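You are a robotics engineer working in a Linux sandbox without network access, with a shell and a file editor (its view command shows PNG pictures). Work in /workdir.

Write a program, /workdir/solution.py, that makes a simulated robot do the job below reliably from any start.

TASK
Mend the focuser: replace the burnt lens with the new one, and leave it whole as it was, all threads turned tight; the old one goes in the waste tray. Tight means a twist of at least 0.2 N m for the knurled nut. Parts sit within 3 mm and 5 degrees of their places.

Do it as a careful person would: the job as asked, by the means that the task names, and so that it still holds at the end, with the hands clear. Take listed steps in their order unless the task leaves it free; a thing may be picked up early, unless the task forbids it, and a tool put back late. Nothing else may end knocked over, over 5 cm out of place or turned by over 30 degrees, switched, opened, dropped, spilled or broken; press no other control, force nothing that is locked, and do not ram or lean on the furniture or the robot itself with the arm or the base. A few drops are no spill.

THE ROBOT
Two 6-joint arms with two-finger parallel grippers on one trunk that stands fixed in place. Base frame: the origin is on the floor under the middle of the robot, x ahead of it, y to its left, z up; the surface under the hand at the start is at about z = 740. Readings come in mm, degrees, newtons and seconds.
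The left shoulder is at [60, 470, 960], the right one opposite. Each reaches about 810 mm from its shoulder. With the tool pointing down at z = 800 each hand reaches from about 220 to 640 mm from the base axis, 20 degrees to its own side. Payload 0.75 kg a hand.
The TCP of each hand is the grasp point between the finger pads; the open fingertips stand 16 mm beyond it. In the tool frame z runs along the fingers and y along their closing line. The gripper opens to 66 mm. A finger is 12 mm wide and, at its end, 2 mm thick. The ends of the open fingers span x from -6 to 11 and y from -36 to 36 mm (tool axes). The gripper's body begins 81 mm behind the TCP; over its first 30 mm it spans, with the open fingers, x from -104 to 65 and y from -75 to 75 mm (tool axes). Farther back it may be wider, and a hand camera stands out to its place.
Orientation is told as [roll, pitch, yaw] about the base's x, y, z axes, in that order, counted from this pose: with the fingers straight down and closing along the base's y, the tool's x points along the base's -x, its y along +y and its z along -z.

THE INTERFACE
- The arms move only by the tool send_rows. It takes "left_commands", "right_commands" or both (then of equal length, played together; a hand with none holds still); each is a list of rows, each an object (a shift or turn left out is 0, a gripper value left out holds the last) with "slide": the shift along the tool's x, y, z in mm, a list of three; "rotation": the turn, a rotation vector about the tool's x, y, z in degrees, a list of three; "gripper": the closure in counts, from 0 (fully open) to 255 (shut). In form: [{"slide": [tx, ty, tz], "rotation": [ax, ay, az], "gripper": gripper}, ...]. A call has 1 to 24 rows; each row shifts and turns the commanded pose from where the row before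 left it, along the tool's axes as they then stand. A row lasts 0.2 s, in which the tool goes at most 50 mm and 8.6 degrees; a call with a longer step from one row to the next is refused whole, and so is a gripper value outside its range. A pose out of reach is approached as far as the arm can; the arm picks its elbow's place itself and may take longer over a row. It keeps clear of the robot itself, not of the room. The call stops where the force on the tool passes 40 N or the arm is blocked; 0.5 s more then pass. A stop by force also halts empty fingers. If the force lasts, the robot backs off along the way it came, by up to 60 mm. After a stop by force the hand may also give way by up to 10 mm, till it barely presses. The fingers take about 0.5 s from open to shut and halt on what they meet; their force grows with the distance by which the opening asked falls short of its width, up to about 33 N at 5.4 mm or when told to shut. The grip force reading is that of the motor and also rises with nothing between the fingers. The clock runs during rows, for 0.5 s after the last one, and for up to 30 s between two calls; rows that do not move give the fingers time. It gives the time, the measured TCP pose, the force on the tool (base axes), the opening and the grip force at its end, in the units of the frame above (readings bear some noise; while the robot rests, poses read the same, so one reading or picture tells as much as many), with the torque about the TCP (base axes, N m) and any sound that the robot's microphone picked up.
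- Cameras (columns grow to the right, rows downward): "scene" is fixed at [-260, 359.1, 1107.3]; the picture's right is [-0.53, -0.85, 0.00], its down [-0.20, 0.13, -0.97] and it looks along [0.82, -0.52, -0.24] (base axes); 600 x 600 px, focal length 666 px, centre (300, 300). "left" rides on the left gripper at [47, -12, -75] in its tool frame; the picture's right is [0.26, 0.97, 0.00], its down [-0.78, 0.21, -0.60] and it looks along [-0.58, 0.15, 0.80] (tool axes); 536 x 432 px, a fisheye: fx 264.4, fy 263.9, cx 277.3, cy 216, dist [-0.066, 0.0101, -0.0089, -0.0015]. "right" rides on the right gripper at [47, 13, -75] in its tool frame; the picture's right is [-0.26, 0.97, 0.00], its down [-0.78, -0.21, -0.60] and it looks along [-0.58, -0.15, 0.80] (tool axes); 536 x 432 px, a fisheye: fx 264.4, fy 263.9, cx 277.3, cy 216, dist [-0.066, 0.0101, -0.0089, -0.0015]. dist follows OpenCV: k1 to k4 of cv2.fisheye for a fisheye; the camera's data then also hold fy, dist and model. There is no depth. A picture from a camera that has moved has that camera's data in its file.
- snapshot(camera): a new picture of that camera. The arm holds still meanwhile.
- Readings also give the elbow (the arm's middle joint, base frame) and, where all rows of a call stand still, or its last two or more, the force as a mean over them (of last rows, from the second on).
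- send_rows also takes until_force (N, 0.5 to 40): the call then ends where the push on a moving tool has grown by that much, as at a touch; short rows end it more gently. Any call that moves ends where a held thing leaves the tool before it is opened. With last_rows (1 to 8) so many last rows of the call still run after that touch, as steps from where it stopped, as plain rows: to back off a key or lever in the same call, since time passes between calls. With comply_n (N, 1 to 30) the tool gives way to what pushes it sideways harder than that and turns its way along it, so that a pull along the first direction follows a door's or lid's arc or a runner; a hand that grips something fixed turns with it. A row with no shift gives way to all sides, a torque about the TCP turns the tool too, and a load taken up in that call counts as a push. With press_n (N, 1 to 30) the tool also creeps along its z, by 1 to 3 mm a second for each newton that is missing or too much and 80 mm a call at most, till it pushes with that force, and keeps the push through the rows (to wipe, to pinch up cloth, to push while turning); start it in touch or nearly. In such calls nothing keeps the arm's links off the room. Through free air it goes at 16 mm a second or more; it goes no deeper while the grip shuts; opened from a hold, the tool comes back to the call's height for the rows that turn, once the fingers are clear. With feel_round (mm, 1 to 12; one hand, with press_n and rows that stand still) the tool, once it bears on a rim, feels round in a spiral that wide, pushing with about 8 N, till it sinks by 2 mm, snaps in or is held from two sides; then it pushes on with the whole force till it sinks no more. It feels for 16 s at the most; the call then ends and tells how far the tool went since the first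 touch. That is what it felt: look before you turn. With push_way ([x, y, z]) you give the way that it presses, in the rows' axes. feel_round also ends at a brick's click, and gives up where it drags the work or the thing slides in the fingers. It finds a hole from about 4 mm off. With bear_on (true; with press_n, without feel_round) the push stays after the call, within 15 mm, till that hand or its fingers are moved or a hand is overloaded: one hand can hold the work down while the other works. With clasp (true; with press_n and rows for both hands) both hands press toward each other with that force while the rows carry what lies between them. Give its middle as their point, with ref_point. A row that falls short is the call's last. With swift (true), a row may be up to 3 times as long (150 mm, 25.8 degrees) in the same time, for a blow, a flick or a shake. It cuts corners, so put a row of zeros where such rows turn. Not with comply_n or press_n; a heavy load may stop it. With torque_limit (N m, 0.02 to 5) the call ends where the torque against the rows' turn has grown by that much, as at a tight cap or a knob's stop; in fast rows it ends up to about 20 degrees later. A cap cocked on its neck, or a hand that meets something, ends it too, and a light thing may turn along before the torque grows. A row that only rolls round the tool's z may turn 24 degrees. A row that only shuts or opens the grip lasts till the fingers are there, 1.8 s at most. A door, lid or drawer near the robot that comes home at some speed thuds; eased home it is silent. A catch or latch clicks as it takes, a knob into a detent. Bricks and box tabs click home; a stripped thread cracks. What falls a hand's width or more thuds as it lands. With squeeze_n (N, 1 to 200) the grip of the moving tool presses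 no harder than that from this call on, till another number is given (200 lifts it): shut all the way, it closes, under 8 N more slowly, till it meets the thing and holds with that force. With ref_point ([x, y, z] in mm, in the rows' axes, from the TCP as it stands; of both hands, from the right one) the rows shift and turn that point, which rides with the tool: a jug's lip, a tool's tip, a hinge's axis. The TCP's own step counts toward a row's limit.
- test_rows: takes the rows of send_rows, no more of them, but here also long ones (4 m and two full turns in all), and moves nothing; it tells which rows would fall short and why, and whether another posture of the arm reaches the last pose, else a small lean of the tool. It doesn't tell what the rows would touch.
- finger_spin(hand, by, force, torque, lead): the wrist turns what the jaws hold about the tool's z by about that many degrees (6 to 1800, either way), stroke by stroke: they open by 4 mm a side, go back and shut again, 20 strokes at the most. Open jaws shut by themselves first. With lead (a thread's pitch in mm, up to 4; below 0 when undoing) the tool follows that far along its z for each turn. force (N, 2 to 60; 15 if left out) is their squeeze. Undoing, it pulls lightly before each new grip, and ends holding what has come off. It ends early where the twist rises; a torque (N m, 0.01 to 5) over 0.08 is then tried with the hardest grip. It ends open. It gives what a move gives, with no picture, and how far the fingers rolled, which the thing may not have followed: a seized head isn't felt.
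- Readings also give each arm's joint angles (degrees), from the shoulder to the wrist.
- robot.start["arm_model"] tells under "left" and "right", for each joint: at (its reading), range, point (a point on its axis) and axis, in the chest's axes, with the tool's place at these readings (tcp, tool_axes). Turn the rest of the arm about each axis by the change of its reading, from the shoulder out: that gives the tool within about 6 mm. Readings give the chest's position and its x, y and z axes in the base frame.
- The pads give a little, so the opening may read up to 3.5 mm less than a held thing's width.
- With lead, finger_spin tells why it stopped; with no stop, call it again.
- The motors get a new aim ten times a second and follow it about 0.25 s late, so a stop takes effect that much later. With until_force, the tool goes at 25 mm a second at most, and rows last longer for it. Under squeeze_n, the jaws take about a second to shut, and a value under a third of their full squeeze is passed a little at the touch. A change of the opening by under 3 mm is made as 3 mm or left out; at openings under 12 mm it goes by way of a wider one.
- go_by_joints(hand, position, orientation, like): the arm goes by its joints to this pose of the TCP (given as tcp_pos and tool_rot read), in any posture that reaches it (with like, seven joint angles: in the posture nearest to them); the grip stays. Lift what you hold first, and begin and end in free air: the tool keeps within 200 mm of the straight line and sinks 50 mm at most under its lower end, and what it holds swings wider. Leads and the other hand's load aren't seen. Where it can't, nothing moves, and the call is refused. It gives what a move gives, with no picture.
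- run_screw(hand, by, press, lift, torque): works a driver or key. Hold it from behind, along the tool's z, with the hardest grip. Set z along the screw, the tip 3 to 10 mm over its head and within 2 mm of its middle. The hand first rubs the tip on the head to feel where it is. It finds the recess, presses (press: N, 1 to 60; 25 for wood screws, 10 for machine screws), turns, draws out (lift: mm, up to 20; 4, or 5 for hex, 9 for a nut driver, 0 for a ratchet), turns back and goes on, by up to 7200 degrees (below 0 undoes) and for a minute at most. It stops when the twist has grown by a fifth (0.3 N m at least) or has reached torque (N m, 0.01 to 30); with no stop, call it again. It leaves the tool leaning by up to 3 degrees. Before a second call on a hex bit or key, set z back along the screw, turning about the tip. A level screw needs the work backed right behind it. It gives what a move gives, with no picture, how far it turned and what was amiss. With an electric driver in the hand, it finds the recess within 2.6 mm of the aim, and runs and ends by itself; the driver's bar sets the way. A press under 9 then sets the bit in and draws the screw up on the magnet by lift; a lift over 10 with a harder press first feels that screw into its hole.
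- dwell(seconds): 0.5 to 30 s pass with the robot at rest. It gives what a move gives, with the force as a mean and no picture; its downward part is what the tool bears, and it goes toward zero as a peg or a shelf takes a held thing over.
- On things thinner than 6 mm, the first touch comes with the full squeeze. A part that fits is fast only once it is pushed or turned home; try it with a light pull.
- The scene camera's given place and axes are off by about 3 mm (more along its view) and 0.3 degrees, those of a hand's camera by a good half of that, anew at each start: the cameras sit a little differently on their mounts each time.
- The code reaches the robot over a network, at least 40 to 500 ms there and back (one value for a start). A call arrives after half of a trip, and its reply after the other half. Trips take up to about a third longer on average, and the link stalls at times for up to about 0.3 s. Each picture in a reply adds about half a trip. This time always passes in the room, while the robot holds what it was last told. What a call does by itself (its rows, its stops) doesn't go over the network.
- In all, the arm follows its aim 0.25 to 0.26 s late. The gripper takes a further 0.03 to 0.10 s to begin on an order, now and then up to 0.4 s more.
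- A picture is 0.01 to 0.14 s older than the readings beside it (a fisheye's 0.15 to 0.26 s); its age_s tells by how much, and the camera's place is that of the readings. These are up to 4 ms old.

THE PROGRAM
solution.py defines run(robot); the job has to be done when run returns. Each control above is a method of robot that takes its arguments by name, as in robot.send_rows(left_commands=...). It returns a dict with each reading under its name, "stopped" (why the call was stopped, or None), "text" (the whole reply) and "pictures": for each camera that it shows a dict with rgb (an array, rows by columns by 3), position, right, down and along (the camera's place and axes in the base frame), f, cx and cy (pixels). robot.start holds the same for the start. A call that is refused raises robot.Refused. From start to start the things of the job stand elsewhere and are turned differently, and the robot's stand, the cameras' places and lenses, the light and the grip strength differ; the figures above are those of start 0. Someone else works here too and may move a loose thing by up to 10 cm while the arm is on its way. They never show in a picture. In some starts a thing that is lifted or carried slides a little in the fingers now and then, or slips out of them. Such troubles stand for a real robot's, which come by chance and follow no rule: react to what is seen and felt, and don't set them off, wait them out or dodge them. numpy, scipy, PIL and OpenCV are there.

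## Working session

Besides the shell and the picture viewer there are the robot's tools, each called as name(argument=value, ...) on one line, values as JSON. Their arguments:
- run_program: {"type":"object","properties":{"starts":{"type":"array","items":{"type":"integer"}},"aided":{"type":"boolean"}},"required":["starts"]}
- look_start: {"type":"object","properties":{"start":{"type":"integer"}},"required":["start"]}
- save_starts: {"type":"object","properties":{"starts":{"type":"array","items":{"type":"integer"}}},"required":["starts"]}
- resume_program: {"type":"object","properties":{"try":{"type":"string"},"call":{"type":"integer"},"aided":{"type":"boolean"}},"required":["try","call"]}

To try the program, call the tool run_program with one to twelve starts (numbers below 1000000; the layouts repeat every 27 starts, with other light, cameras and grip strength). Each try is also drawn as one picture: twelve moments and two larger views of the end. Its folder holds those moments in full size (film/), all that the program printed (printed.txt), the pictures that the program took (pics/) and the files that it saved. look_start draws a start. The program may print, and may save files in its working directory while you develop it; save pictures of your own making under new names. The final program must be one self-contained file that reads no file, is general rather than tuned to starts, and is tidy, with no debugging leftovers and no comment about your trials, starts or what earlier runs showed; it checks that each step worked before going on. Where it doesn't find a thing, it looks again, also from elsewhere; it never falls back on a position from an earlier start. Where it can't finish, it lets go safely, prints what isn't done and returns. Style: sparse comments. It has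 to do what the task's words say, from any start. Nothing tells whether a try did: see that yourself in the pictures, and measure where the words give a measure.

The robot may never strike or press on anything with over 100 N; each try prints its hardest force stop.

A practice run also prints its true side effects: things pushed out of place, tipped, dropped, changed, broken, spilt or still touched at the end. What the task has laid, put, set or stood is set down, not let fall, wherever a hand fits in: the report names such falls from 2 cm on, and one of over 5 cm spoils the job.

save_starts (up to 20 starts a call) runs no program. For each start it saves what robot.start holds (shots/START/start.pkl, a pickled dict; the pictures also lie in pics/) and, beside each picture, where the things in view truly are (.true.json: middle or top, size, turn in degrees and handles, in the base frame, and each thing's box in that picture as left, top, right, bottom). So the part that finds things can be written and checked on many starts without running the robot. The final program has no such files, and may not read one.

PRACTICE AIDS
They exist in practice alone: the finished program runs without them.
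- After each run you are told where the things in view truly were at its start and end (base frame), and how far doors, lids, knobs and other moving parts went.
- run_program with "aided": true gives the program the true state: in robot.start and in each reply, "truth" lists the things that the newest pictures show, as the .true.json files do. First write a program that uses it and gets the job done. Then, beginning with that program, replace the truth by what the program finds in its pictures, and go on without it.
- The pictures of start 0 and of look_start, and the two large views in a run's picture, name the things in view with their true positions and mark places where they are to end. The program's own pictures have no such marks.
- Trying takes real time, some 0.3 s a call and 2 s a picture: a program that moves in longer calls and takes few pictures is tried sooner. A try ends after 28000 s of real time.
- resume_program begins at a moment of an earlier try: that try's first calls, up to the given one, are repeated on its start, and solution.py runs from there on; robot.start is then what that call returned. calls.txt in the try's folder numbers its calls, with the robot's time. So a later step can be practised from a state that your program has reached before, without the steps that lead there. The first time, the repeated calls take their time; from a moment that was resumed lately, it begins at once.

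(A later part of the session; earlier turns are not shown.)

```bash
cd /workdir; ls; wc -l dev/*.py; cat solution.py; cat dev/dbg.py
```

```text
dev
old
pics
runs
shots
solution.py
start0
tmp
tools
   32 dev/dbg.py
  188 dev/hand.py
  549 dev/job.py
   31 dev/kin.py
   85 dev/models.py
   70 dev/seek.py
  189 dev/vis.py
 1144 total
import sys;sys.path[:0]=['/workdir/dev','/workdir/tmp']
import job
def run(robot):
  try: job.run(robot)
  finally: job.dump()
import pickle,numpy as np,os,time
np.set_printoptions(precision=2,suppress=True,linewidth=200)
LOG=[]; LAST={}
def extra(d):
    return [l for l in d['text'].split('\n') if not l.startswith(('left_','right_','chest','clock','stops so')) and 'allow' not in l]
def log_rows(h,d,rows,kw):
    LOG.append(('rows',h.side,{k:v for k,v in d.items() if k!='pictures'},kw,rows)); LAST['d']=d
    if extra(d): note('   !',[e[:110] for e in extra(d)])
def log_look(h,v,pic,tag):
    v.n=len([l for l in LOG if l[0]=='look']); v.tag=tag
    LOG.append(('look',h.side,tag,pic,dict(raw=h.raw,dp=h.dp,dR=h.dR,mount=h.mount,width=h.width,n=v.n,truth=LAST.get('d',{}).get('truth'))))
def log_fit(v,name,W,score,e):
    LOG.append(('fit',getattr(v,'n',-1),name,W,score,e))
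def ncalls(): return LAST.get('base',0)+len([l for l in LOG if l[0] in('rows','look','call')])
def truth(name): return [(t['centre'],t['yaw'],t['tilt']) for t in LAST.get('d',{}).get('truth',[]) if name in t['name'] and 'centre' in t]
def save(job,name):
    hs=[job.right,job.left]; r=job.robot; job.robot=None
    for h in hs: h.robot=None
    pickle.dump((job,ncalls()),open('ck_'+name+'.pkl','wb')); print('SAVED',name,'call',ncalls(),'clock',LAST.get('d',{}).get('clock'))
    job.robot=r
    for h in hs: h.robot=r
def load(run,name,robot):
    job,LAST['base']=pickle.load(open('/workdir/runs/%s/ck_%s.pkl'%(run,name),'rb'))
    job.robot=job.right.robot=job.left.robot=robot
    return job
def dump(): pickle.dump(LOG,open('log.pkl','wb'))
VERBOSE=True
NOTES=open('notes.txt','w') if os.path.basename(os.getcwd())!='workdir' else None
def note(*a,quiet=False):
    a=('%d/%d'%(ncalls(),len([l for l in LOG if l[0]=='look'])),)+a
    if NOTES: print(*a,file=NOTES,flush=True)
    else: print(*a)
```

```bash
cd /workdir; cat dev/vis.py dev/models.py
```

```text
import cv2
import numpy as np
from scipy.spatial import ConvexHull
from scipy.spatial.transform import Rotation

def expm(v): return Rotation.from_rotvec(v).as_matrix()
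def logm(R): return Rotation.from_matrix(R).as_rotvec()
def pose(p=(0,0,0),R=None):
    T=np.eye(4); T[:3,3]=p
    if R is not None: T[:3,:3]=R
    return T
def inv(T): return pose(-T[:3,:3].T@T[:3,3],T[:3,:3].T)
def app(T,P): return np.asarray(P,float)@T[:3,:3].T+T[:3,3]
def rz(a): return expm([0,0,np.radians(a)])
def unit(v): return v/np.maximum(np.linalg.norm(v,axis=-1,keepdims=True),1e-9)
def ortho(R):
    u,_,v=np.linalg.svd(R); return u@v

class View:
    def __init__(s,pic):
        s.rgb=pic['rgb']; s.h,s.w=s.rgb.shape[:2]
        s.f=np.array([pic['f'],pic.get('fy',pic['f'])]); s.c=np.array([pic['cx'],pic['cy']])-0.5
        s.k=np.array(pic['dist']) if 'dist' in pic else None
        s.T=pose(pic['position'],ortho(np.array([pic['right'],pic['down'],pic['along']]).T))
        s.img=cv2.GaussianBlur(s.rgb.astype(np.float32),(0,0),0.7)
    def bend(s,t):
        q=t*t; return t*(1+q*(s.k[0]+q*(s.k[1]+q*(s.k[2]+q*s.k[3]))))
    def project(s,P):
        if s.k is None: return P[...,:2]/np.maximum(P[...,2:],1e-6)*s.f+s.c
        r=np.maximum(np.hypot(P[...,0],P[...,1]),1e-9)
        t=np.minimum(np.arctan2(r,P[...,2]),1.35)
        return P[...,:2]*(s.bend(t)/r)[...,None]*s.f+s.c
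    def rays(s,uv):
        m=(np.asarray(uv,float)-s.c)/s.f
        if s.k is None: return unit(np.concatenate([m,np.ones_like(m[...,:1])],-1))
        r=np.maximum(np.linalg.norm(m,axis=-1),1e-9)
        g=np.linspace(0,1.35,400); t=np.interp(r,s.bend(g),g)
        return np.concatenate([m*(np.sin(t)/r)[...,None],np.cos(t)[...,None]],-1)
    def inside(s,uv,m=3):
        ok=(uv[...,0]>m)&(uv[...,0]<s.w-1-m)&(uv[...,1]>m)&(uv[...,1]<s.h-1-m)
        return ok if s.k is None else ok&(np.linalg.norm(uv-s.c,axis=-1)<264-m)
    def sample(s,uv,img=None):
        uv=np.asarray(uv,np.float32); sh=uv.shape[:-1]
        uv=uv.reshape(sh[0],-1,2)
        return cv2.remap(s.img if img is None else img,uv,None,cv2.INTER_LINEAR,borderMode=cv2.BORDER_REPLICATE).reshape(sh+(-1,))

class Solid:
    """Convex solid between two rings of points; top and side have a colour each."""
    def __init__(s,lo,hi,top,side,step=3.0,weight=1.0,rims=(1,1),upright=True):
        s.top,s.side=np.array(top,float),np.array(side,float); s.weight=weight
        n=len(lo); nx=np.roll(np.arange(n),-1); mid=(lo.mean(0)+hi.mean(0))/2
        N=unit(np.cross(lo[nx]-lo+hi[nx]-hi,hi-lo+hi[nx]-lo[nx]))
        N*=np.sign(((lo-mid)*N).sum(1))[:,None]
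        N=np.vstack([N,[0,0,-1],[0,0,1]])
        s.N=N; s.D=(np.vstack([lo,hi])@N.T).max(0)
        s.mid=mid; s.rad=np.linalg.norm(np.vstack([lo,hi])-mid,axis=1).max()
        E=[]
        for i in range(n):
            if rims[0]: E.append((lo[i],lo[nx[i]],i,n,True))
            if rims[1]: E.append((hi[i],hi[nx[i]],i,n+1,True))
            if upright: E.append((lo[i],hi[i],i,i-1 if i else n-1,False))
        P,T,F,S,L=[],[],[],[],[]
        for a,b,fa,fb,rim in E:
            l=np.linalg.norm(b-a); k=max(1,int(round(l/step)))
            for u in (np.arange(k)+.5)/k:
                P.append(a+(b-a)*u);T.append((b-a)/max(l,1e-9));F.append((fa,fb));S.append(rim);L.append(l/k)
        s.P,s.Tn,s.F,s.rim,s.len=np.array(P).reshape(-1,3),np.array(T).reshape(-1,3),np.array(F,int).reshape(-1,2),np.array(S,bool),np.array(L)
    def edges(s,eye):
        front=(s.N@eye-s.D>0)[s.F]
        return np.flatnonzero((front[:,0]!=front[:,1])|(front[:,0]&front[:,1]&s.rim))
    def hit(s,eye,d):
        t=np.full(len(d),np.inf); face=np.zeros(len(d),int)
        m=s.mid-eye; along=d@m
        i=np.flatnonzero((m@m-along**2<s.rad**2)&(along>-s.rad))
        if len(i):
            den=d[i]@s.N.T; den[np.abs(den)<1e-9]=1e-9
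            q=(s.D-s.N@eye)/den
            qin=np.where(den<0,q,-np.inf); f=qin.argmax(1); tin=qin.max(1)
            ok=(tin<np.where(den>0,q,np.inf).min(1))&(tin>0)
            t[i[ok]]=tin[ok]; face[i[ok]]=f[ok]
        return t,face

def ring(xy,z): return np.c_[xy,np.full(len(xy),float(z))]
def circle(r,x=0,y=0,n=24):
    a=(np.arange(n)+.5)*2*np.pi/n; r=r/np.cos(np.pi/n)
    return np.c_[x+r*np.cos(a),y+r*np.sin(a)]
def prism(xy,z0,z1,top,side,**kw): return Solid(ring(xy,z0),ring(xy,z1),top,side,**kw)
def box(hx,hy): return np.array([[hx,hy],[-hx,hy],[-hx,-hy],[hx,-hy]],float)
def outline(r,fx,fy):
    c=np.array([46.,0]); v=np.array([fx,fy])-c
    a=np.arctan2(v[1],v[0])-np.arccos(r/np.linalg.norm(v))
    t=np.linspace(-a,a,11)
    half=np.vstack([[fx,-fy],c+r*1.005*np.c_[np.cos(t),np.sin(t)],[fx,fy]])
    return np.vstack([half,-half])

TABLE=np.array([178.,182,188])
def cast(scene,d):
    """scene: (solids, pose in the camera) pairs. Gives depth, colour and owner along each ray."""
    depth=np.full(len(d),np.inf); col=np.tile(TABLE,(len(d),1)); who=np.full(len(d),-1)
    for k,(solids,T) in enumerate(scene):
        eye=inv(T)[:3,3]; dl=d@T[:3,:3]
        for so in solids:
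            t,f=so.hit(eye,dl); m=t<depth
            if m.any():
                depth[m]=t[m]; who[m]=k
                col[m]=np.where((f[m]==len(so.N)-1)[:,None],so.top,so.side)
    return depth,col,who

def edge_points(view,solids,T,others=(),blind=(),gap=2.0,contrast=28):
    eye=inv(T)[:3,3]
    idx=[so.edges(eye) for so in solids]
    P=np.vstack([so.P[i] for so,i in zip(solids,idx)]); Tn=np.vstack([so.Tn[i] for so,i in zip(solids,idx)])
    W=np.concatenate([so.weight*so.len[i] for so,i in zip(solids,idx)])
    ids=np.concatenate([np.c_[np.full(len(i),k),i] for k,i in enumerate(idx)])
    Pc=app(T,P); uv=view.project(Pc); t=(view.project(app(T,P+.1*Tn))-uv)/.1
    W=np.minimum(W*np.linalg.norm(t,axis=1)/4,2); n=unit(t)[:,::-1]*[1,-1]
    r=np.linalg.norm(Pc,axis=1); scene=[(solids,T)]+list(others)
    k=np.flatnonzero(view.inside(uv,6)&(W>0.02))
    k=k[cast(scene,Pc[k]/r[k,None])[0]>r[k]-1.0]
    side=[view.rays(uv[k]+sg*gap*n[k]) for sg in (-1,1)]
    a,b=[cast(scene,d)[1] for d in side]
    ok=np.linalg.norm(b-a,axis=1)>contrast
    if blind:
        for sg in (-1,1):
            ok&=cast(blind,view.rays(uv[k]+sg*3*n[k]))[2]<0
    k=k[ok]
    return dict(P=P[k],uv=uv[k],n=n[k],w=W[k],a=a[ok],b=b[ok],ids=ids[k])

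def find_edges(view,e,reach):
    s=np.arange(-reach-1.5,reach+1.51,.5)
    prof=view.sample(e['uv'][:,None]+s[None,:,None]*e['n'][:,None])
    dc=e['b']-e['a']; g=np.einsum('nsc,nc->ns',prof[:,4:]-prof[:,:-4],unit(dc)); s=s[2:-2]
    peak=(g[:,1:-1]>=g[:,:-2])&(g[:,1:-1]>g[:,2:])
    cap=.45*np.linalg.norm(dc,axis=1)[:,None]
    sc=np.where(peak,np.minimum(g[:,1:-1],cap)*np.exp(-.5*(s[1:-1]/reach)**2)+.05*g[:,1:-1],-1)
    i=sc.argmax(1)+1; r=np.arange(len(i)); g0,g1,g2=g[r,i-1],g[r,i],g[r,i+1]
    off=s[i]+.25*(g0-g2)/np.minimum(g0-2*g1+g2,-1e-6)
    good=(sc.max(1)>0)&(g1>np.maximum(7,.2*cap[:,0]))
    return np.where(good,off,0),good*np.clip(g1/35,0,1)

def nudge(T,x): return T@pose(x[:3],expm(x[3:6]))
def fit(view,solids,T,others=(),blind=(),prior=None,reaches=(8,5,3,2.5,2.5)):
    """Edge fit of a pose in the camera. prior: (pose, six sigmas in the object's axes)."""
    for reach in reaches:
        e=edge_points(view,solids,T,others,blind)
        if len(e['P'])<8: return T,0.,None
        off,q=find_edges(view,e,reach)
        target=(e['uv']*e['n']).sum(1)+off
        pol=np.clip((e['b']-e['a']).sum(1)/150,-1,1); bias=0.
        res=lambda T:(view.project(app(T,e['P']))*e['n']).sum(1)-target
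        for it in range(4):
            r0=res(T); J=np.array([(res(nudge(T,np.eye(6)[j]*1e-3))-r0)/1e-3 for j in range(6)]+[pol]).T
            r=r0+bias*pol
            c=max(.5,reach/(2+it*1.5)); w=e['w']*q/(1+(r/c)**2)**2
            H=(J.T*w)@J; b=(J.T*w)@r
            H[6,6]+=1/.3**2; b[6]+=bias/.3**2
            D=inv(prior[0])@T if prior else np.eye(4); sg=np.array(prior[1] if prior else [100]*3+[1]*3,float)
            H[:6,:6]+=np.diag(1/sg**2); b[:6]+=np.r_[D[:3,3],logm(D[:3,:3])]/sg**2
            x=-np.linalg.solve(H,b); T=nudge(T,x); bias+=x[6]
    r=res(T)+bias*pol
    e.update(r=r,q=q,target=target,pol=pol,bias=bias,cov=np.linalg.inv(H)[:6,:6],wr=w)
    return T,float((e['w']*(q>0)*(np.abs(r)<1)).sum()/e['w'].sum()),e

def shift_search(view,solids,T,others=(),blind=(),span=40,top=1):
    """Turns the line of sight so that the model's edges meet those of the picture."""
    e=edge_points(view,solids,T,others,blind)
    if len(e['P'])<8: return [T]
    k=slice(None,None,max(1,len(e['P'])//250))
    img=cv2.GaussianBlur(view.img,(0,0),1.5)
    g=np.arange(-span,span+1,2.); S=np.stack(np.meshgrid(g,g),-1).reshape(-1,2)
    uv=e['uv'][k][:,None]+S; n=e['n'][k][:,None]*2.5; dc=(e['b']-e['a'])[k]
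    d=np.einsum('nsc,nc->ns',view.sample(uv+n,img)-view.sample(uv-n,img),unit(dc))
    sc=(np.clip(d/(.5*np.linalg.norm(dc,axis=1)[:,None]),-.5,1)*e['w'][k][:,None]).sum(0)
    c=e['uv'].mean(0); out=[]
    for _ in range(top):
        best=S[sc.argmax()]; sc[np.linalg.norm(S-best,axis=1)<8]=-np.inf
        out.append(pose(R=expm(np.cross(view.rays(c),view.rays(c+best))))@T)
    return out

def draw(view,es,scale=2,crop=None):
    im=cv2.resize(view.rgb[:,:,::-1],None,fx=scale,fy=scale,interpolation=cv2.INTER_CUBIC)
    im=(255*(im/255.)**.8).astype(np.uint8)
    for e in es:
        if e is None: continue
        for i,uv in enumerate(e['uv']):
            good='r' in e and e['q'][i]>0 and abs(e['r'][i])<1
            cv2.circle(im,tuple(int(round(((v+.5)*scale-.5)*16)) for v in uv),16,(0,200,0) if good else (255,0,255),-1,cv2.LINE_AA,4)
    if crop: im=im[int(crop[1]*scale):int(crop[3]*scale),int(crop[0]*scale):int(crop[2]*scale)]
    return im
from vis import *
MR=ortho(np.array([[-.256,-.7757,-.5769],[.9667,-.2055,-.1526],[0,-.5968,.8024]]))
def mount(s):
    if s=='right': return pose([47.2,12.6,-76],MR)
    return pose([47.2,-12.6,-76],np.diag([1,-1,1])@MR@np.diag([-1,1,1]))
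DARK=(50,50,50)
def fingers(w):
    out=[]
    for sg in (-1,1):
        f=lambda q:np.array([[x,sg*(w/2+y)] for x,y in q])
        tip=ring(f([(7.75,0),(-1.76,0),(-1.76,3),(7.75,3)]),15.85)
        mid=ring(f([(15.34,3.5),(-14.5,3.5),(-14.5,17.4),(15.34,17.4)]),-20)
        out.append(Solid(mid,tip,DARK,DARK))
        out.append(Solid(ring(f([(28,7.5),(-33,7.5),(-33,30),(28,30)]),-72),mid,DARK,DARK))
        out.append(prism(f([(28,6),(10,6),(10,28),(28,28)]),-72,-33,DARK,DARK))
    return out
def finger_edges(w):
    A0,A,B,C,D=np.array([[7.75,0,15.85],[7.75,3,15.85],[-1.76,0,15.85],[-21.63,5.46,-40],[15.34,17.37,-20]])
    P,T=[],[]
    for sg in (-1,1):
        for a,b,us in ((A0,B,np.linspace(.2,.8,8)),(B,C,np.linspace(.04,.9,20)),(D,A,np.linspace(.35,.94,14))):
            P.append((a+(b-a)*us[:,None]+[0,w/2,0])*[1,sg,1]); T.append(np.tile((b-a)*[sg,1,sg],(len(us),1)))
    return np.vstack(P),unit(np.vstack(T))
def fit_mount(view,side,w,M):
    P,T=finger_edges(w); M0=mount(side)
    for reach in (14,8,4,3):
        uv=view.project(app(inv(M),P)); n=unit(view.project(app(inv(M),P+.1*T))-uv)[:,::-1]*[-1,1]
        off,q=find_edges(view,dict(uv=uv,n=n,a=np.full((len(P),3),40.),b=np.full((len(P),3),170.)),reach)
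        target=(uv*n).sum(1)+off
        res=lambda d:(view.project(app(inv(M),P-d))*n).sum(1)-target
        for it in range(4):
            r=res(np.zeros(3)); J=np.array([(res(d*.01)-r)/.01 for d in np.eye(3)]).T
            wt=q/(1+(r/(reach/(2+2*it)))**2)**2
            M=pose(-np.linalg.solve((J.T*wt)@J+np.eye(3)*.05,(J.T*wt)@r+.05*(M[:3,3]-M0[:3,3])))@M
    return M,float(np.mean((q>0)&(np.abs(res(np.zeros(3)))<.6)))

COL=dict(base=((100,103,115),(70,73,85)),ped=((200,200,205),(150,150,155)),blue=((70,120,210),(90,115,180)),green=((40,150,90),(40,95,65)),burnt=((65,65,78),(40,40,48)),lens=((65,65,78),(40,40,48)),red=((200,50,45),(125,40,40)),white=((238,236,238),(165,167,175)),gold=((235,195,105),(190,160,85)),copper=((220,130,80),(220,135,90)),tray=((225,125,55),(200,100,40)),steel=((235,235,235),(200,200,200)))
def disc(r,x,y,z,col,n=12,**kw): return prism(circle(r,x,y,n),z-.05,z+.02,col,col,rims=(0,1),upright=False,**kw)
OUT=outline(13,20,24.1)
def nut_model(x=0,z=0,hole=True):
    S=[prism(circle(12.3,x),z+5,z+14,*COL['gold'],rims=(1,1))]
    if hole: S.append(disc(3.9,x,0,z+14,(90,75,50)))
    return S
GLASS=dict(green=(70,70,20),burnt=(125,85,45),lens=(215,175,60),red=(170,200,215))
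def plate_model(kind,z=0,weight=1,details=True):
    th=18 if kind=='green' else 12
    S=[prism(OUT,z,z+th,*COL[kind],weight=weight)]
    if not details: return S
    if kind=='lens': S+=[disc(4.4,x,0,z+th+4,(15,15,18),weight=weight) for x in (-46,46)]
    if kind=='white': S.append(Solid(ring(circle(11.3),z+12),ring(circle(3.4),z+31),*COL['copper'],weight=weight*.5))
    else: S.append(disc(15.6,0,0,z+th+4,GLASS[kind],24,weight=weight*.3))
    return S
SEAT=dict(blue=18,green=34,burnt=56,lens=56,red=72,white=88)
POST=113.5
def stand_model(stack,nuts):
    S=[prism(box(85,60),0,13,*COL['base'],step=5,weight=.15)]
    for x in (-1,1):
        for y in (-1,1): S.append(prism(circle(3.8,x*72.1,y*47.1,12),13,14.3,*COL['steel'],upright=False,weight=3))
    for kind in stack: S+=plate_model(kind,SEAT[kind],kind==stack[-1],kind==stack[-1])
    for x in (-1,1):
        if x in nuts: S+=nut_model(46*x,100+nuts[x],False)
        else: S.append(prism(circle(3.9,46*x,0,12),SEAT[stack[-1]]+12,POST,*COL['steel'],weight=0))
    return S

def hull_points(side,w):
    P=[(x,sg*(w/2+y),z) for z,xs,ys in ((15.8,(-2,8),(0,3)),(0,(-8,11),(1,9)),(-20,(-15,16),(3,18)),(-40,(-27,0,28),(5,25)),(-68,(-20,20),(7,27))) for x in xs for y in ys for sg in (-1,1)]
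    P+=[(x,y,-68) for x in (-19,0,19) for y in np.linspace(-76,76,11)]
    P+=[(x,y*(1 if side=='right' else -1),z) for x,z in ((35,-76),(52,-64),(66,-74)) for y in (2,23)]
    P+=[(x,y,z) for x,z in ((-35,-82),(-65,-108),(-97,-96),(-106,-116)) for y in (-23,0,23)]
    return np.array(P,float)
def block(T,hx,hy,r,top): return inv(T),np.array([hx,hy]),r,top
def clearance(P,blocks):
    least=np.inf
    for C,half,r,top in blocks:
        Q=app(C,P); d=np.abs(Q[:,:2])-half
        side=np.linalg.norm(np.maximum(d,0),axis=1)+np.minimum(d.max(1),0)-r
        least=min(least,np.maximum(side,Q[:,2]-top).min())
    return least
def stack_blocks(W): return [block(W,46,0,13,114),block(W,18,0,25,104),block(W,0,0,11,119)]
def part_blocks(name,W):
    if 'nut' in name: return [block(W,0,0,13,14)]
    return [block(W,46,0,13,16),block(W,18,0,25,16),block(W,0,0,11,31 if name=='white' else 16)]
def part_model(name): return nut_model() if 'nut' in name else plate_model(name)
def tray_model(): return [prism(box(95,60),0,30,*COL['tray'],step=5)]
def tray_blocks(W): return [block(W@pose([x,y,0]),hx,hy,3,30) for x,y,hx,hy in ((92,0,0,57),(-92,0,0,57),(0,57,92,0),(0,-57,92,0))]
```

```bash
cd /workdir; cat dev/hand.py dev/seek.py
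```

```text
from models import *
from dbg import *  #dbg
TOP=740.
TIP=15.85
DOWN=np.diag([-1.,1,-1])
JOINTS=[0,1,3,4,5,6]
# How far each joint trails its aim when it turns down or up its range, in degrees.
TRAIL=np.array([[-.12,-1.8,-.3,-.15,-.3,-.25],[.18,.4,.55,.15,.1,.25]])
def from_rpy(rpy): return Rotation.from_euler('xyz',rpy,degrees=True).as_matrix()@DOWN
def heading(v): return np.degrees(np.arctan2(v[1],v[0]))
def yaw_of(R): return heading(R[:,0])
def tool_yaw(T): return heading(T[:,1])-90
def wrap(a,period=360): return (a+period/2)%period-period/2
def angle(R): return np.degrees(np.linalg.norm(logm(R)))
def tool_at(p,yaw): return pose(p,rz(yaw)@DOWN)
def raised(T,z): return pose([0,0,z])@T
def level(T): return pose(T[:3,3],expm(np.cross(T[:3,2],[0,0,1]))@T[:3,:3])
def jaw(w): return dict(gripper=float(np.clip(255*(1-w/66),0,255)))
class Trouble(Exception): pass
class Dropped(Trouble): pass

class Hand:
    def __init__(s,robot,side):
        s.robot,s.side=robot,side
        m=robot.start['arm_model'][side]; chest=np.array(robot.start['chest position'])
        s.at=np.array(m['at'])[JOINTS]; s.pts=np.array(m['point'])[JOINTS]+[0,0,chest[2]]; s.axes=unit(np.array(m['axis'])[JOINTS])
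        s.home=pose(np.array(m['tcp'])+[0,0,chest[2]],ortho(np.array(m['tool_axes']).T))
        s.limits=np.array(m['range'],float)[JOINTS].T+[[4,4,18,4,4,4],[-4,-1.5,-10,-4,-4,-4]]
        s.shoulder=s.pts[1]; s.spin=np.sign(s.axes[5]@s.home[:3,2])
        s.dp,s.dR=np.zeros(3),np.eye(3); s.trail=TRAIL.copy(); s.mount=mount(side)
        s.read(robot.start); s.command=s.raw; s.lag=np.zeros(6); s.holds=s.held=None; s.aligned=False
    def fk(s,q,jac=False):
        T=np.eye(4);P,A=[],[]
        for pt,ax,R in zip(s.pts,s.axes,expm(s.axes*np.radians(q-s.at)[:,None])):
            P.append(app(T,pt));A.append(T[:3,:3]@ax);T=T@pose(pt-R@pt,R)
        T=T@s.home
        if not jac: return T
        return T,np.radians(np.vstack([np.cross(A,T[:3,3]-np.array(P)).T,np.array(A).T]))
    def ik(s,T,q):
        q=np.array(q,float)
        for _ in range(40):
            F,J=s.fk(q,True)
            dq=np.linalg.lstsq(J,np.r_[T[:3,3]-F[:3,3],logm(T[:3,:3]@F[:3,:3].T)],rcond=None)[0]
            q+=dq*min(1,15/max(np.abs(dq).max(),1e-9))
            if np.abs(dq).max()<1e-3: return q
    def posture(s,T,spare=0):
        """The joint angles for a pose, or None where it is out of reach."""
        T=s.untrue(T); wrist=app(T,[0,0,-200])-s.shoulder
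        if np.linalg.norm(wrist)>610: return None
        q=np.array([0,35,60,0,85,0.]); q[0]=wrap(heading(wrist)-heading(s.fk(q)[:3,3]-s.shoulder))*np.sign(s.axes[0,2])
        D=s.fk(q)[:3,:3].T@T[:3,:3]; q[5]=s.spin*np.degrees(np.arctan2(D[1,0]-D[0,1],D[0,0]+D[1,1]))
        q=s.ik(T,q); m=spare*np.array([1,.3,1,1,1,1])
        if q is not None and (q>s.limits[0]+m).all() and (q<s.limits[1]-m).all() and q[4]>20: return q
    def read(s,d):
        s.raw=pose(d[s.side+'_tcp_pos'],from_rpy(d[s.side+'_tool_rot']))
        q=np.array(d[s.side+'_joint angles'])[JOINTS]; fine=s.ik(s.raw,q)
        s.q=fine if fine is not None and np.abs(fine-q).max()<3 else q
        s.width=d[s.side+'_width']; s.force=np.array(d[s.side+'_wrist_force']); s.torque=np.array(d[s.side+'_wrist_torque'])
        return d
    def true(s,T): return pose(T[:3,3]+s.dp,s.dR@T[:3,:3])
    def untrue(s,T): return pose(T[:3,3]-s.dp,s.dR.T@T[:3,:3])
    @property
    def pose(s): return s.true(s.raw)
    def send(s,rows,**kw):
        d=s.read(s.robot.send_rows(**{s.side+'_commands':rows},**kw))
        log_rows(s,d,rows,kw)  #dbg
        for row in rows: s.command=s.command@pose(row.get('slide',[0,0,0]),expm(np.radians(row.get('rotation',[0,0,0]))))
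        if d['stopped']: s.command=s.raw
        aim=s.ik(s.command,s.q)
        if aim is not None: s.lag=aim-s.q
        if s.holds and s.width<8: raise Dropped('the %s slipped out of the fingers'%s.holds)
        return d
    def play(s,aims,still=1,**kw):
        """Sends joint aims as rows."""
        prev=s.command; rows=[]
        for a in aims:
            T=s.fk(a); D=inv(prev)@T; prev=T
            k=int(max(1,np.ceil(np.linalg.norm(D[:3,3])/45),np.ceil(angle(D[:3,:3])/8)))
            rv=logm(D[:3,:3])/k
            for i in range(k): rows.append(dict(slide=(expm(rv*i).T@D[:3,3]/k).tolist(),rotation=np.degrees(rv).tolist()))
        rows+=[{}]*still
        for i in range(0,len(rows),24):
            d=s.send(rows[i:i+24],**kw)
            if d['stopped']: break
        return d
    def learn(s,way):
        """Notes how far the joints trailed in a free move; way is -1, 0 or 1 for each."""
        lo,hi=s.trail; off=np.where(way>0,s.lag-hi,np.where(way<0,s.lag-lo,0))*.6
        off=np.clip(off,s.lag-hi,s.lag-lo); new=s.trail+off
        other=int(off[1]<0 if way[1]==0 else way[1]<0)
        new[other,1]=s.trail[other,1]
        new[other,1]=new[1-other,1]+(2*other-1)*np.clip(new[1,1]-new[0,1],1.2,2.8)
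        s.trail=new
    def ease(s,lag,dq,soft=.15):
        lo,hi=s.trail
        return np.clip(lag+dq*(hi-lo)/soft,lo,hi)
    def path(s,T,step=25,turn=0):
        A=s.raw; B=s.untrue(T); rv=logm(rz(-turn)@B[:3,:3]@A[:3,:3].T)
        n=int(max(1,np.ceil(np.linalg.norm(B[:3,3]-A[:3,3])/step),np.ceil(max(np.degrees(np.linalg.norm(rv)),abs(turn))/7)))
        qs=[s.q]
        for u in np.arange(1,n+1)/n:
            q=s.ik(pose(A[:3,3]+(B[:3,3]-A[:3,3])*u,rz(turn*u)@expm(rv*u)@A[:3,:3]),qs[-1])
            if q is None or (q<np.minimum(s.limits[0],qs[-1])).any() or (q>np.maximum(s.limits[1],qs[-1])).any(): return None
            qs.append(q)
        return qs
    def move(s,T,step=25,free=True,**kw):
        t=wrap(yaw_of(T[:3,:3]@s.pose[:3,:3].T))
        qs=s.path(T,step,t) or s.path(T,step,t-360*np.sign(t))
        if qs is None: raise Trouble('a place is out of reach')
        lag=s.lag; aims=[]
        for a,b in zip(qs,qs[1:]):
            lag=s.ease(lag,b-a); aims.append(b+lag)
        d=s.play(aims,**kw); last=qs[-1]-qs[max(0,len(qs)-3)]
        if free and not d['stopped']: s.learn(np.sign(last)*(np.abs(last)>.4))
        return d
    def error(s,T):
        return T[:3,3]-s.pose[:3,3],np.degrees(logm(T[:3,:3]@s.pose[:3,:3].T))
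    def settle(s,T,side=.5,up=2,turn=.6,tries=6):
        """Creeps up to a pose, sparing the heavy joints a reversal where it can."""
        for i in range(tries+1):
            dp,dr=s.error(T)
            if np.hypot(*dp[:2])<side and abs(dp[2])<up and np.abs(dr).max()<turn: return True
            if i==tries: return False
            W=np.r_[1/side,1/side,1/up,np.full(3,np.degrees(1)/turn)]
            e=np.r_[dp,s.dR.T@np.radians(dr)]*W; J=s.fk(s.q,True)[1]*W[:,None]
            cost=np.array([2,2,2,1,1,1.])
            dq=np.linalg.solve(J.T@J+np.diag(cost**2),J.T@e)
            for j in (1,2):
                if dq[j]*(s.lag-s.trail.mean(0))[j]<0 and abs(dq[j])<.15: cost[j]=100
            dq=np.linalg.solve(J.T@J+np.diag(cost**2),J.T@e)
            if s.play([s.q+dq+s.lag+(s.ease(s.lag,dq,.1)-s.lag)*.8])['stopped']: return False
            s.learn(np.zeros(6))
    def lower(s,T,step=3.,short=2.5,steer=.5):
        """Feels down the vertical through T. Tells whether it met something above T."""
        def joints(z,q):
            q=s.ik(s.untrue(raised(T,z)),q)
            if q is None: raise Trouble('a place is out of reach')
            return q
        z=s.pose[2,3]-T[2,3]; q=joints(z,s.q); lag=s.lag; trim=np.zeros(6); idle=2.
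        while z>.01:
            z=max(z-step,0); goal=joints(z,q); lag=s.ease(lag,goal-q,.1); q=goal; before=s.pose[2,3]
            d=s.play([q+lag+trim]); dp,dr=s.error(raised(T,z)); J=s.fk(q,True)[1]
            note('    lower',round(z,1),dp,dr,s.force)  #dbg
            if d['stopped'] or -dp[2]>short+np.clip(idle+2.5-s.force[2],0,2)*3: return True
            if before-s.pose[2,3]>.7*step: idle=min(s.force[2],idle+1)
            if dp[2]>0: z-=dp[2]; trim+=np.linalg.solve(J,[0,0,dp[2],0,0,0]); q=joints(z,q)
            trim+=steer*np.linalg.solve(J,np.r_[dp[:2],0,np.radians(dr)])
        return False
    def haul(s,T,step=8.,lead=50.,near=4.,lift=5.):
        """Drags what the hand holds over the table to T, bearing some of its weight. Tells whether it got there."""
        carrot=s.pose; q=s.q; lag=np.clip(s.lag,*s.trail); lag[1]=s.trail[0,1]; stops=0
        for i in range(90):
            left=(T[:3,3]-s.pose[:3,3])*[1,1,0]; far=np.linalg.norm(left)
            if far<near: return True
            if np.linalg.norm(carrot[:2,3]-s.pose[:2,3])>lead: break
            share=min(1,(step if np.linalg.norm(s.force)<26 else 3)/far); rise=np.clip((s.force[2]+lift)*.15,-1,2.5) if i else 0
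            carrot=pose(carrot[:3,3]+left*share+[0,0,rise],expm(logm(T[:3,:3]@carrot[:3,:3].T)*share)@carrot[:3,:3])
            goal=s.ik(s.untrue(carrot),q)
            if goal is None or (goal<s.limits[0]-2).any() or (goal>s.limits[1]+2).any(): break
            eased=s.ease(lag,goal-q); eased[1]=lag[1]; lag=eased; q=goal
            stopped=s.play([q+lag],still=0)['stopped']
            note('    haul',s.pose[:3,3],s.force,s.width)  #dbg
            if stopped:
                stops+=1; carrot=raised(s.pose,2); q=s.q
                if stops>2: break
        return False
    def relax(s):
        """Takes the push off without lifting."""
        mid,half=s.trail.mean(0),(s.trail[1]-s.trail[0])/4
        s.play([s.q+np.clip(s.lag,mid-half,mid+half)],still=0)
    def rock(s,sway):
        """Bears down lightly and sways from side to side, to ease a part over a ledge."""
        s.relax(); down=np.linalg.solve(s.fk(s.q,True)[1],[0,0,-1,0,0,0])
        s.play([s.q+s.ease(s.lag,down*2,.1)+down*1.5],still=0)
        steps=np.diff([(0,0,0),(1,0,0),(-1,0,0),(0,0,0),(0,1,0),(0,-1,0),(0,0,0),(0,0,1),(0,0,-1),(.7,.7,0),(-.7,-.7,0),(0,0,0)],axis=0)*sway/2
        s.send([dict(slide=[x,y,0],rotation=[0,0,turn/2.5]) for x,y,turn in steps.tolist() for _ in (0,1)]+[{}])
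    def roll_angle(s): return s.q[5]*s.spin
    def roll(s,to,first=(),last=(),rate=23.5,**kw):
        deg=to-s.roll_angle(); n=int(max(1,np.ceil(abs(deg)/rate)))
        return s.send(list(first)+[dict(rotation=[0,0,deg/n])]*n+list(last),**kw)
    def grip(s,width,**kw):
        if width: s.holds=None
        s.send([jaw(width)],**kw); return s.width
    def look(s,tag=''):
        pic=s.robot.snapshot(camera=s.side)['pictures'][s.side]; v=View(pic)
        v.hand,v.raw=s,s.raw; v.T=s.pose@s.mount; v.blind=[(fingers(s.width),inv(s.mount))]
        log_look(s,v,pic,tag)  #dbg
        return v
from hand import *
from itertools import product
OPPONENT=np.array([[.33,1.,.5],[.33,-1,.5],[.33,0,-1]])
CELL=5.
CELLS=np.stack(np.meshgrid(np.arange(150,820,CELL),np.arange(-680,560,CELL),indexing='ij'),-1)

def locate(v,solids,W,sig,span=0,others=(),top=1,hidden=(),name=''):
    """Fits a thing in a view, beginning at the pose W. Gives its pose and the share of its edges found."""
    C=inv(v.T); T0=C@W; others=[(S,C@P) for S,P in others]; blind=v.blind+[(S,C@P) for S,P in hidden]
    starts=shift_search(v,solids,T0,others,blind,span,top) if span else [T0]
    if span: starts=[pose(T[:3,3],T0[:3,:3]) if sig[3]<.03 else T for T in starts]
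    T,score,e=max((fit(v,solids,T,others,blind,(T0,sig),(10,6,4,3,2.5) if span>15 else (6,4,3,2.5)) for T in starts),key=lambda r:r[1])
    log_fit(v,name,v.T@T,score,e); W1=v.T@T; note('    see',name,round(score,2),W1[:3,3],round(yaw_of(W1),1),'tilt',np.degrees(W1[:2,2]),'moved',W1[:3,3]-W[:3,3])  #dbg
    return v.T@T,score

class Sight:
    """A view in opponent colours, balanced on the table, with what hides the table left out."""
    def __init__(s,v,hidden=()):
        s.v=v; s.C=inv(v.T)
        uv=np.stack(np.meshgrid(np.arange(1.5,v.w,4),np.arange(1.5,v.h,4)),-1)
        d=v.rays(uv.reshape(-1,2)); size=uv.shape[:2]
        hit=cast(v.blind+[(S,s.C@P) for S,P in hidden],d)[2]>=0
        clear=cv2.erode((v.inside(uv,0)&~hit.reshape(size)).astype(np.uint8),np.ones((3,3)))
        d=d@v.T[:3,:3].T; P=v.T[:3,3]+d*((TOP-v.T[2,3])/np.minimum(d[:,2],-.01))[:,None]
        colours=v.sample(uv).reshape(-1,3)
        table=(clear.ravel()>0)&(P[:,0]>230)&(P[:,0]<650)&(np.abs(P[:,1])<450)&(np.ptp(colours,axis=1)<.25*colours.max(1))
        s.gain=TABLE/np.median(colours[table],axis=0) if table.sum()>100 else np.ones(3)
        img=(cv2.GaussianBlur(v.img,(0,0),1.2)*s.gain)@OPPONENT
        s.img=np.dstack([img,cv2.resize(clear,(v.w,v.h),interpolation=cv2.INTER_NEAREST)]).astype(np.float32)
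    def at(s,P):
        uv=s.v.project(app(s.C,P)); I=s.v.sample(uv,s.img); I[...,3]*=s.v.inside(uv)
        return I
    def bare(s,P):
        """Which of the points are in sight, and which of those look like the table."""
        I=s.at(P); off=I[...,:3]-TABLE@OPPONENT; seen=I[...,3]>.9
        return seen,seen&(np.hypot(off[...,1],off[...,2])<11)&(off[...,0]>-62)&(off[...,0]<36)
    def pattern(s,solids,W,n=26):
        """Points on a thing and on the table round it, with the colours they should have."""
        P=app(W,np.vstack([so.P for so in solids])); eye=s.v.T[:3,3]; mid=(P.min(0)+P.max(0))/2
        ahead=unit(mid-eye); a=unit(np.cross(ahead,W[:3,0]+.01)); b=np.cross(ahead,a)
        Q=(P-eye)@np.array([a,b]).T/((P-eye)@ahead)[:,None]; pad=.14*np.ptp(Q,axis=0).max()
        g=np.meshgrid(*np.linspace(Q.min(0)-pad,Q.max(0)+pad,n).T)
        d=unit(ahead+g[0][...,None]*a+g[1][...,None]*b).reshape(-1,3)
        depth,col,who=cast([(solids,pose(-eye)@W)],d)
        keep=cv2.dilate((who>=0).reshape(n,n).astype(np.uint8),np.ones((5,5))).ravel()>0
        depth=np.where(who<0,(TOP-eye[2])/np.minimum(d[:,2],-.05),depth)
        return (eye+d*depth[:,None])[keep],(col@OPPONENT)[keep]
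    def likeness(s,solids,W,shifts=np.zeros((1,3))):
        """Correlation of a thing's colours with the picture, and the share of it in sight."""
        P,col=s.pattern(solids,W); I=s.at(P+shifts[:,None]); w=I[...,3:]; n=w.sum(1,keepdims=True)+1e-6
        a=I[...,:3]-(I[...,:3]*w).sum(1,keepdims=True)/n; b=col-(col*w).sum(1,keepdims=True)/n
        aa,ab,bb=[(w*x*y).sum((1,2)) for x,y in ((a,a),(a,b),(b,b))]
        return ab/np.sqrt((np.maximum(aa,.25*bb)+1)*(bb+1)),n.ravel()/len(P)
    def search(s,solids,places,turns=range(0,180,15),lie=np.eye(4),core=None,least=.55,count=3):
        """The likeliest poses of a thing that lies on the table at one of the places."""
        places=ring(places,TOP); found=[]
        if core is not None:
            seen,bare=s.bare((places+[0,0,core])[:,None]); places=places[(seen&~bare).ravel()]
        tiles=np.floor(places[:,:2]/90)@[1,100]
        for tile in np.unique(tiles):
            P=places[tiles==tile]; mid=P.mean(0)
            for turn in turns:
                like,share=s.likeness(solids,pose(mid,rz(turn))@lie,P-mid); like=like*np.minimum(share/least,1); i=like.argmax()
                found.append((like[i],pose(P[i],rz(turn))@lie))
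        best=[]
        for like,W in sorted(found,key=lambda f:-f[0]):
            if len(best)<count and all(gap(W,B)>25 or abs(wrap(yaw_of(W)-yaw_of(B),180))>25 for _,B in best): best.append((like,W))
        return best
def gap(A,B): return np.linalg.norm(A[:2,3]-B[:2,3])
def area(x0,x1,y0,y1,step=6): return np.array(list(product(np.arange(x0,x1,step),np.arange(y0,y1,step))),float)
```

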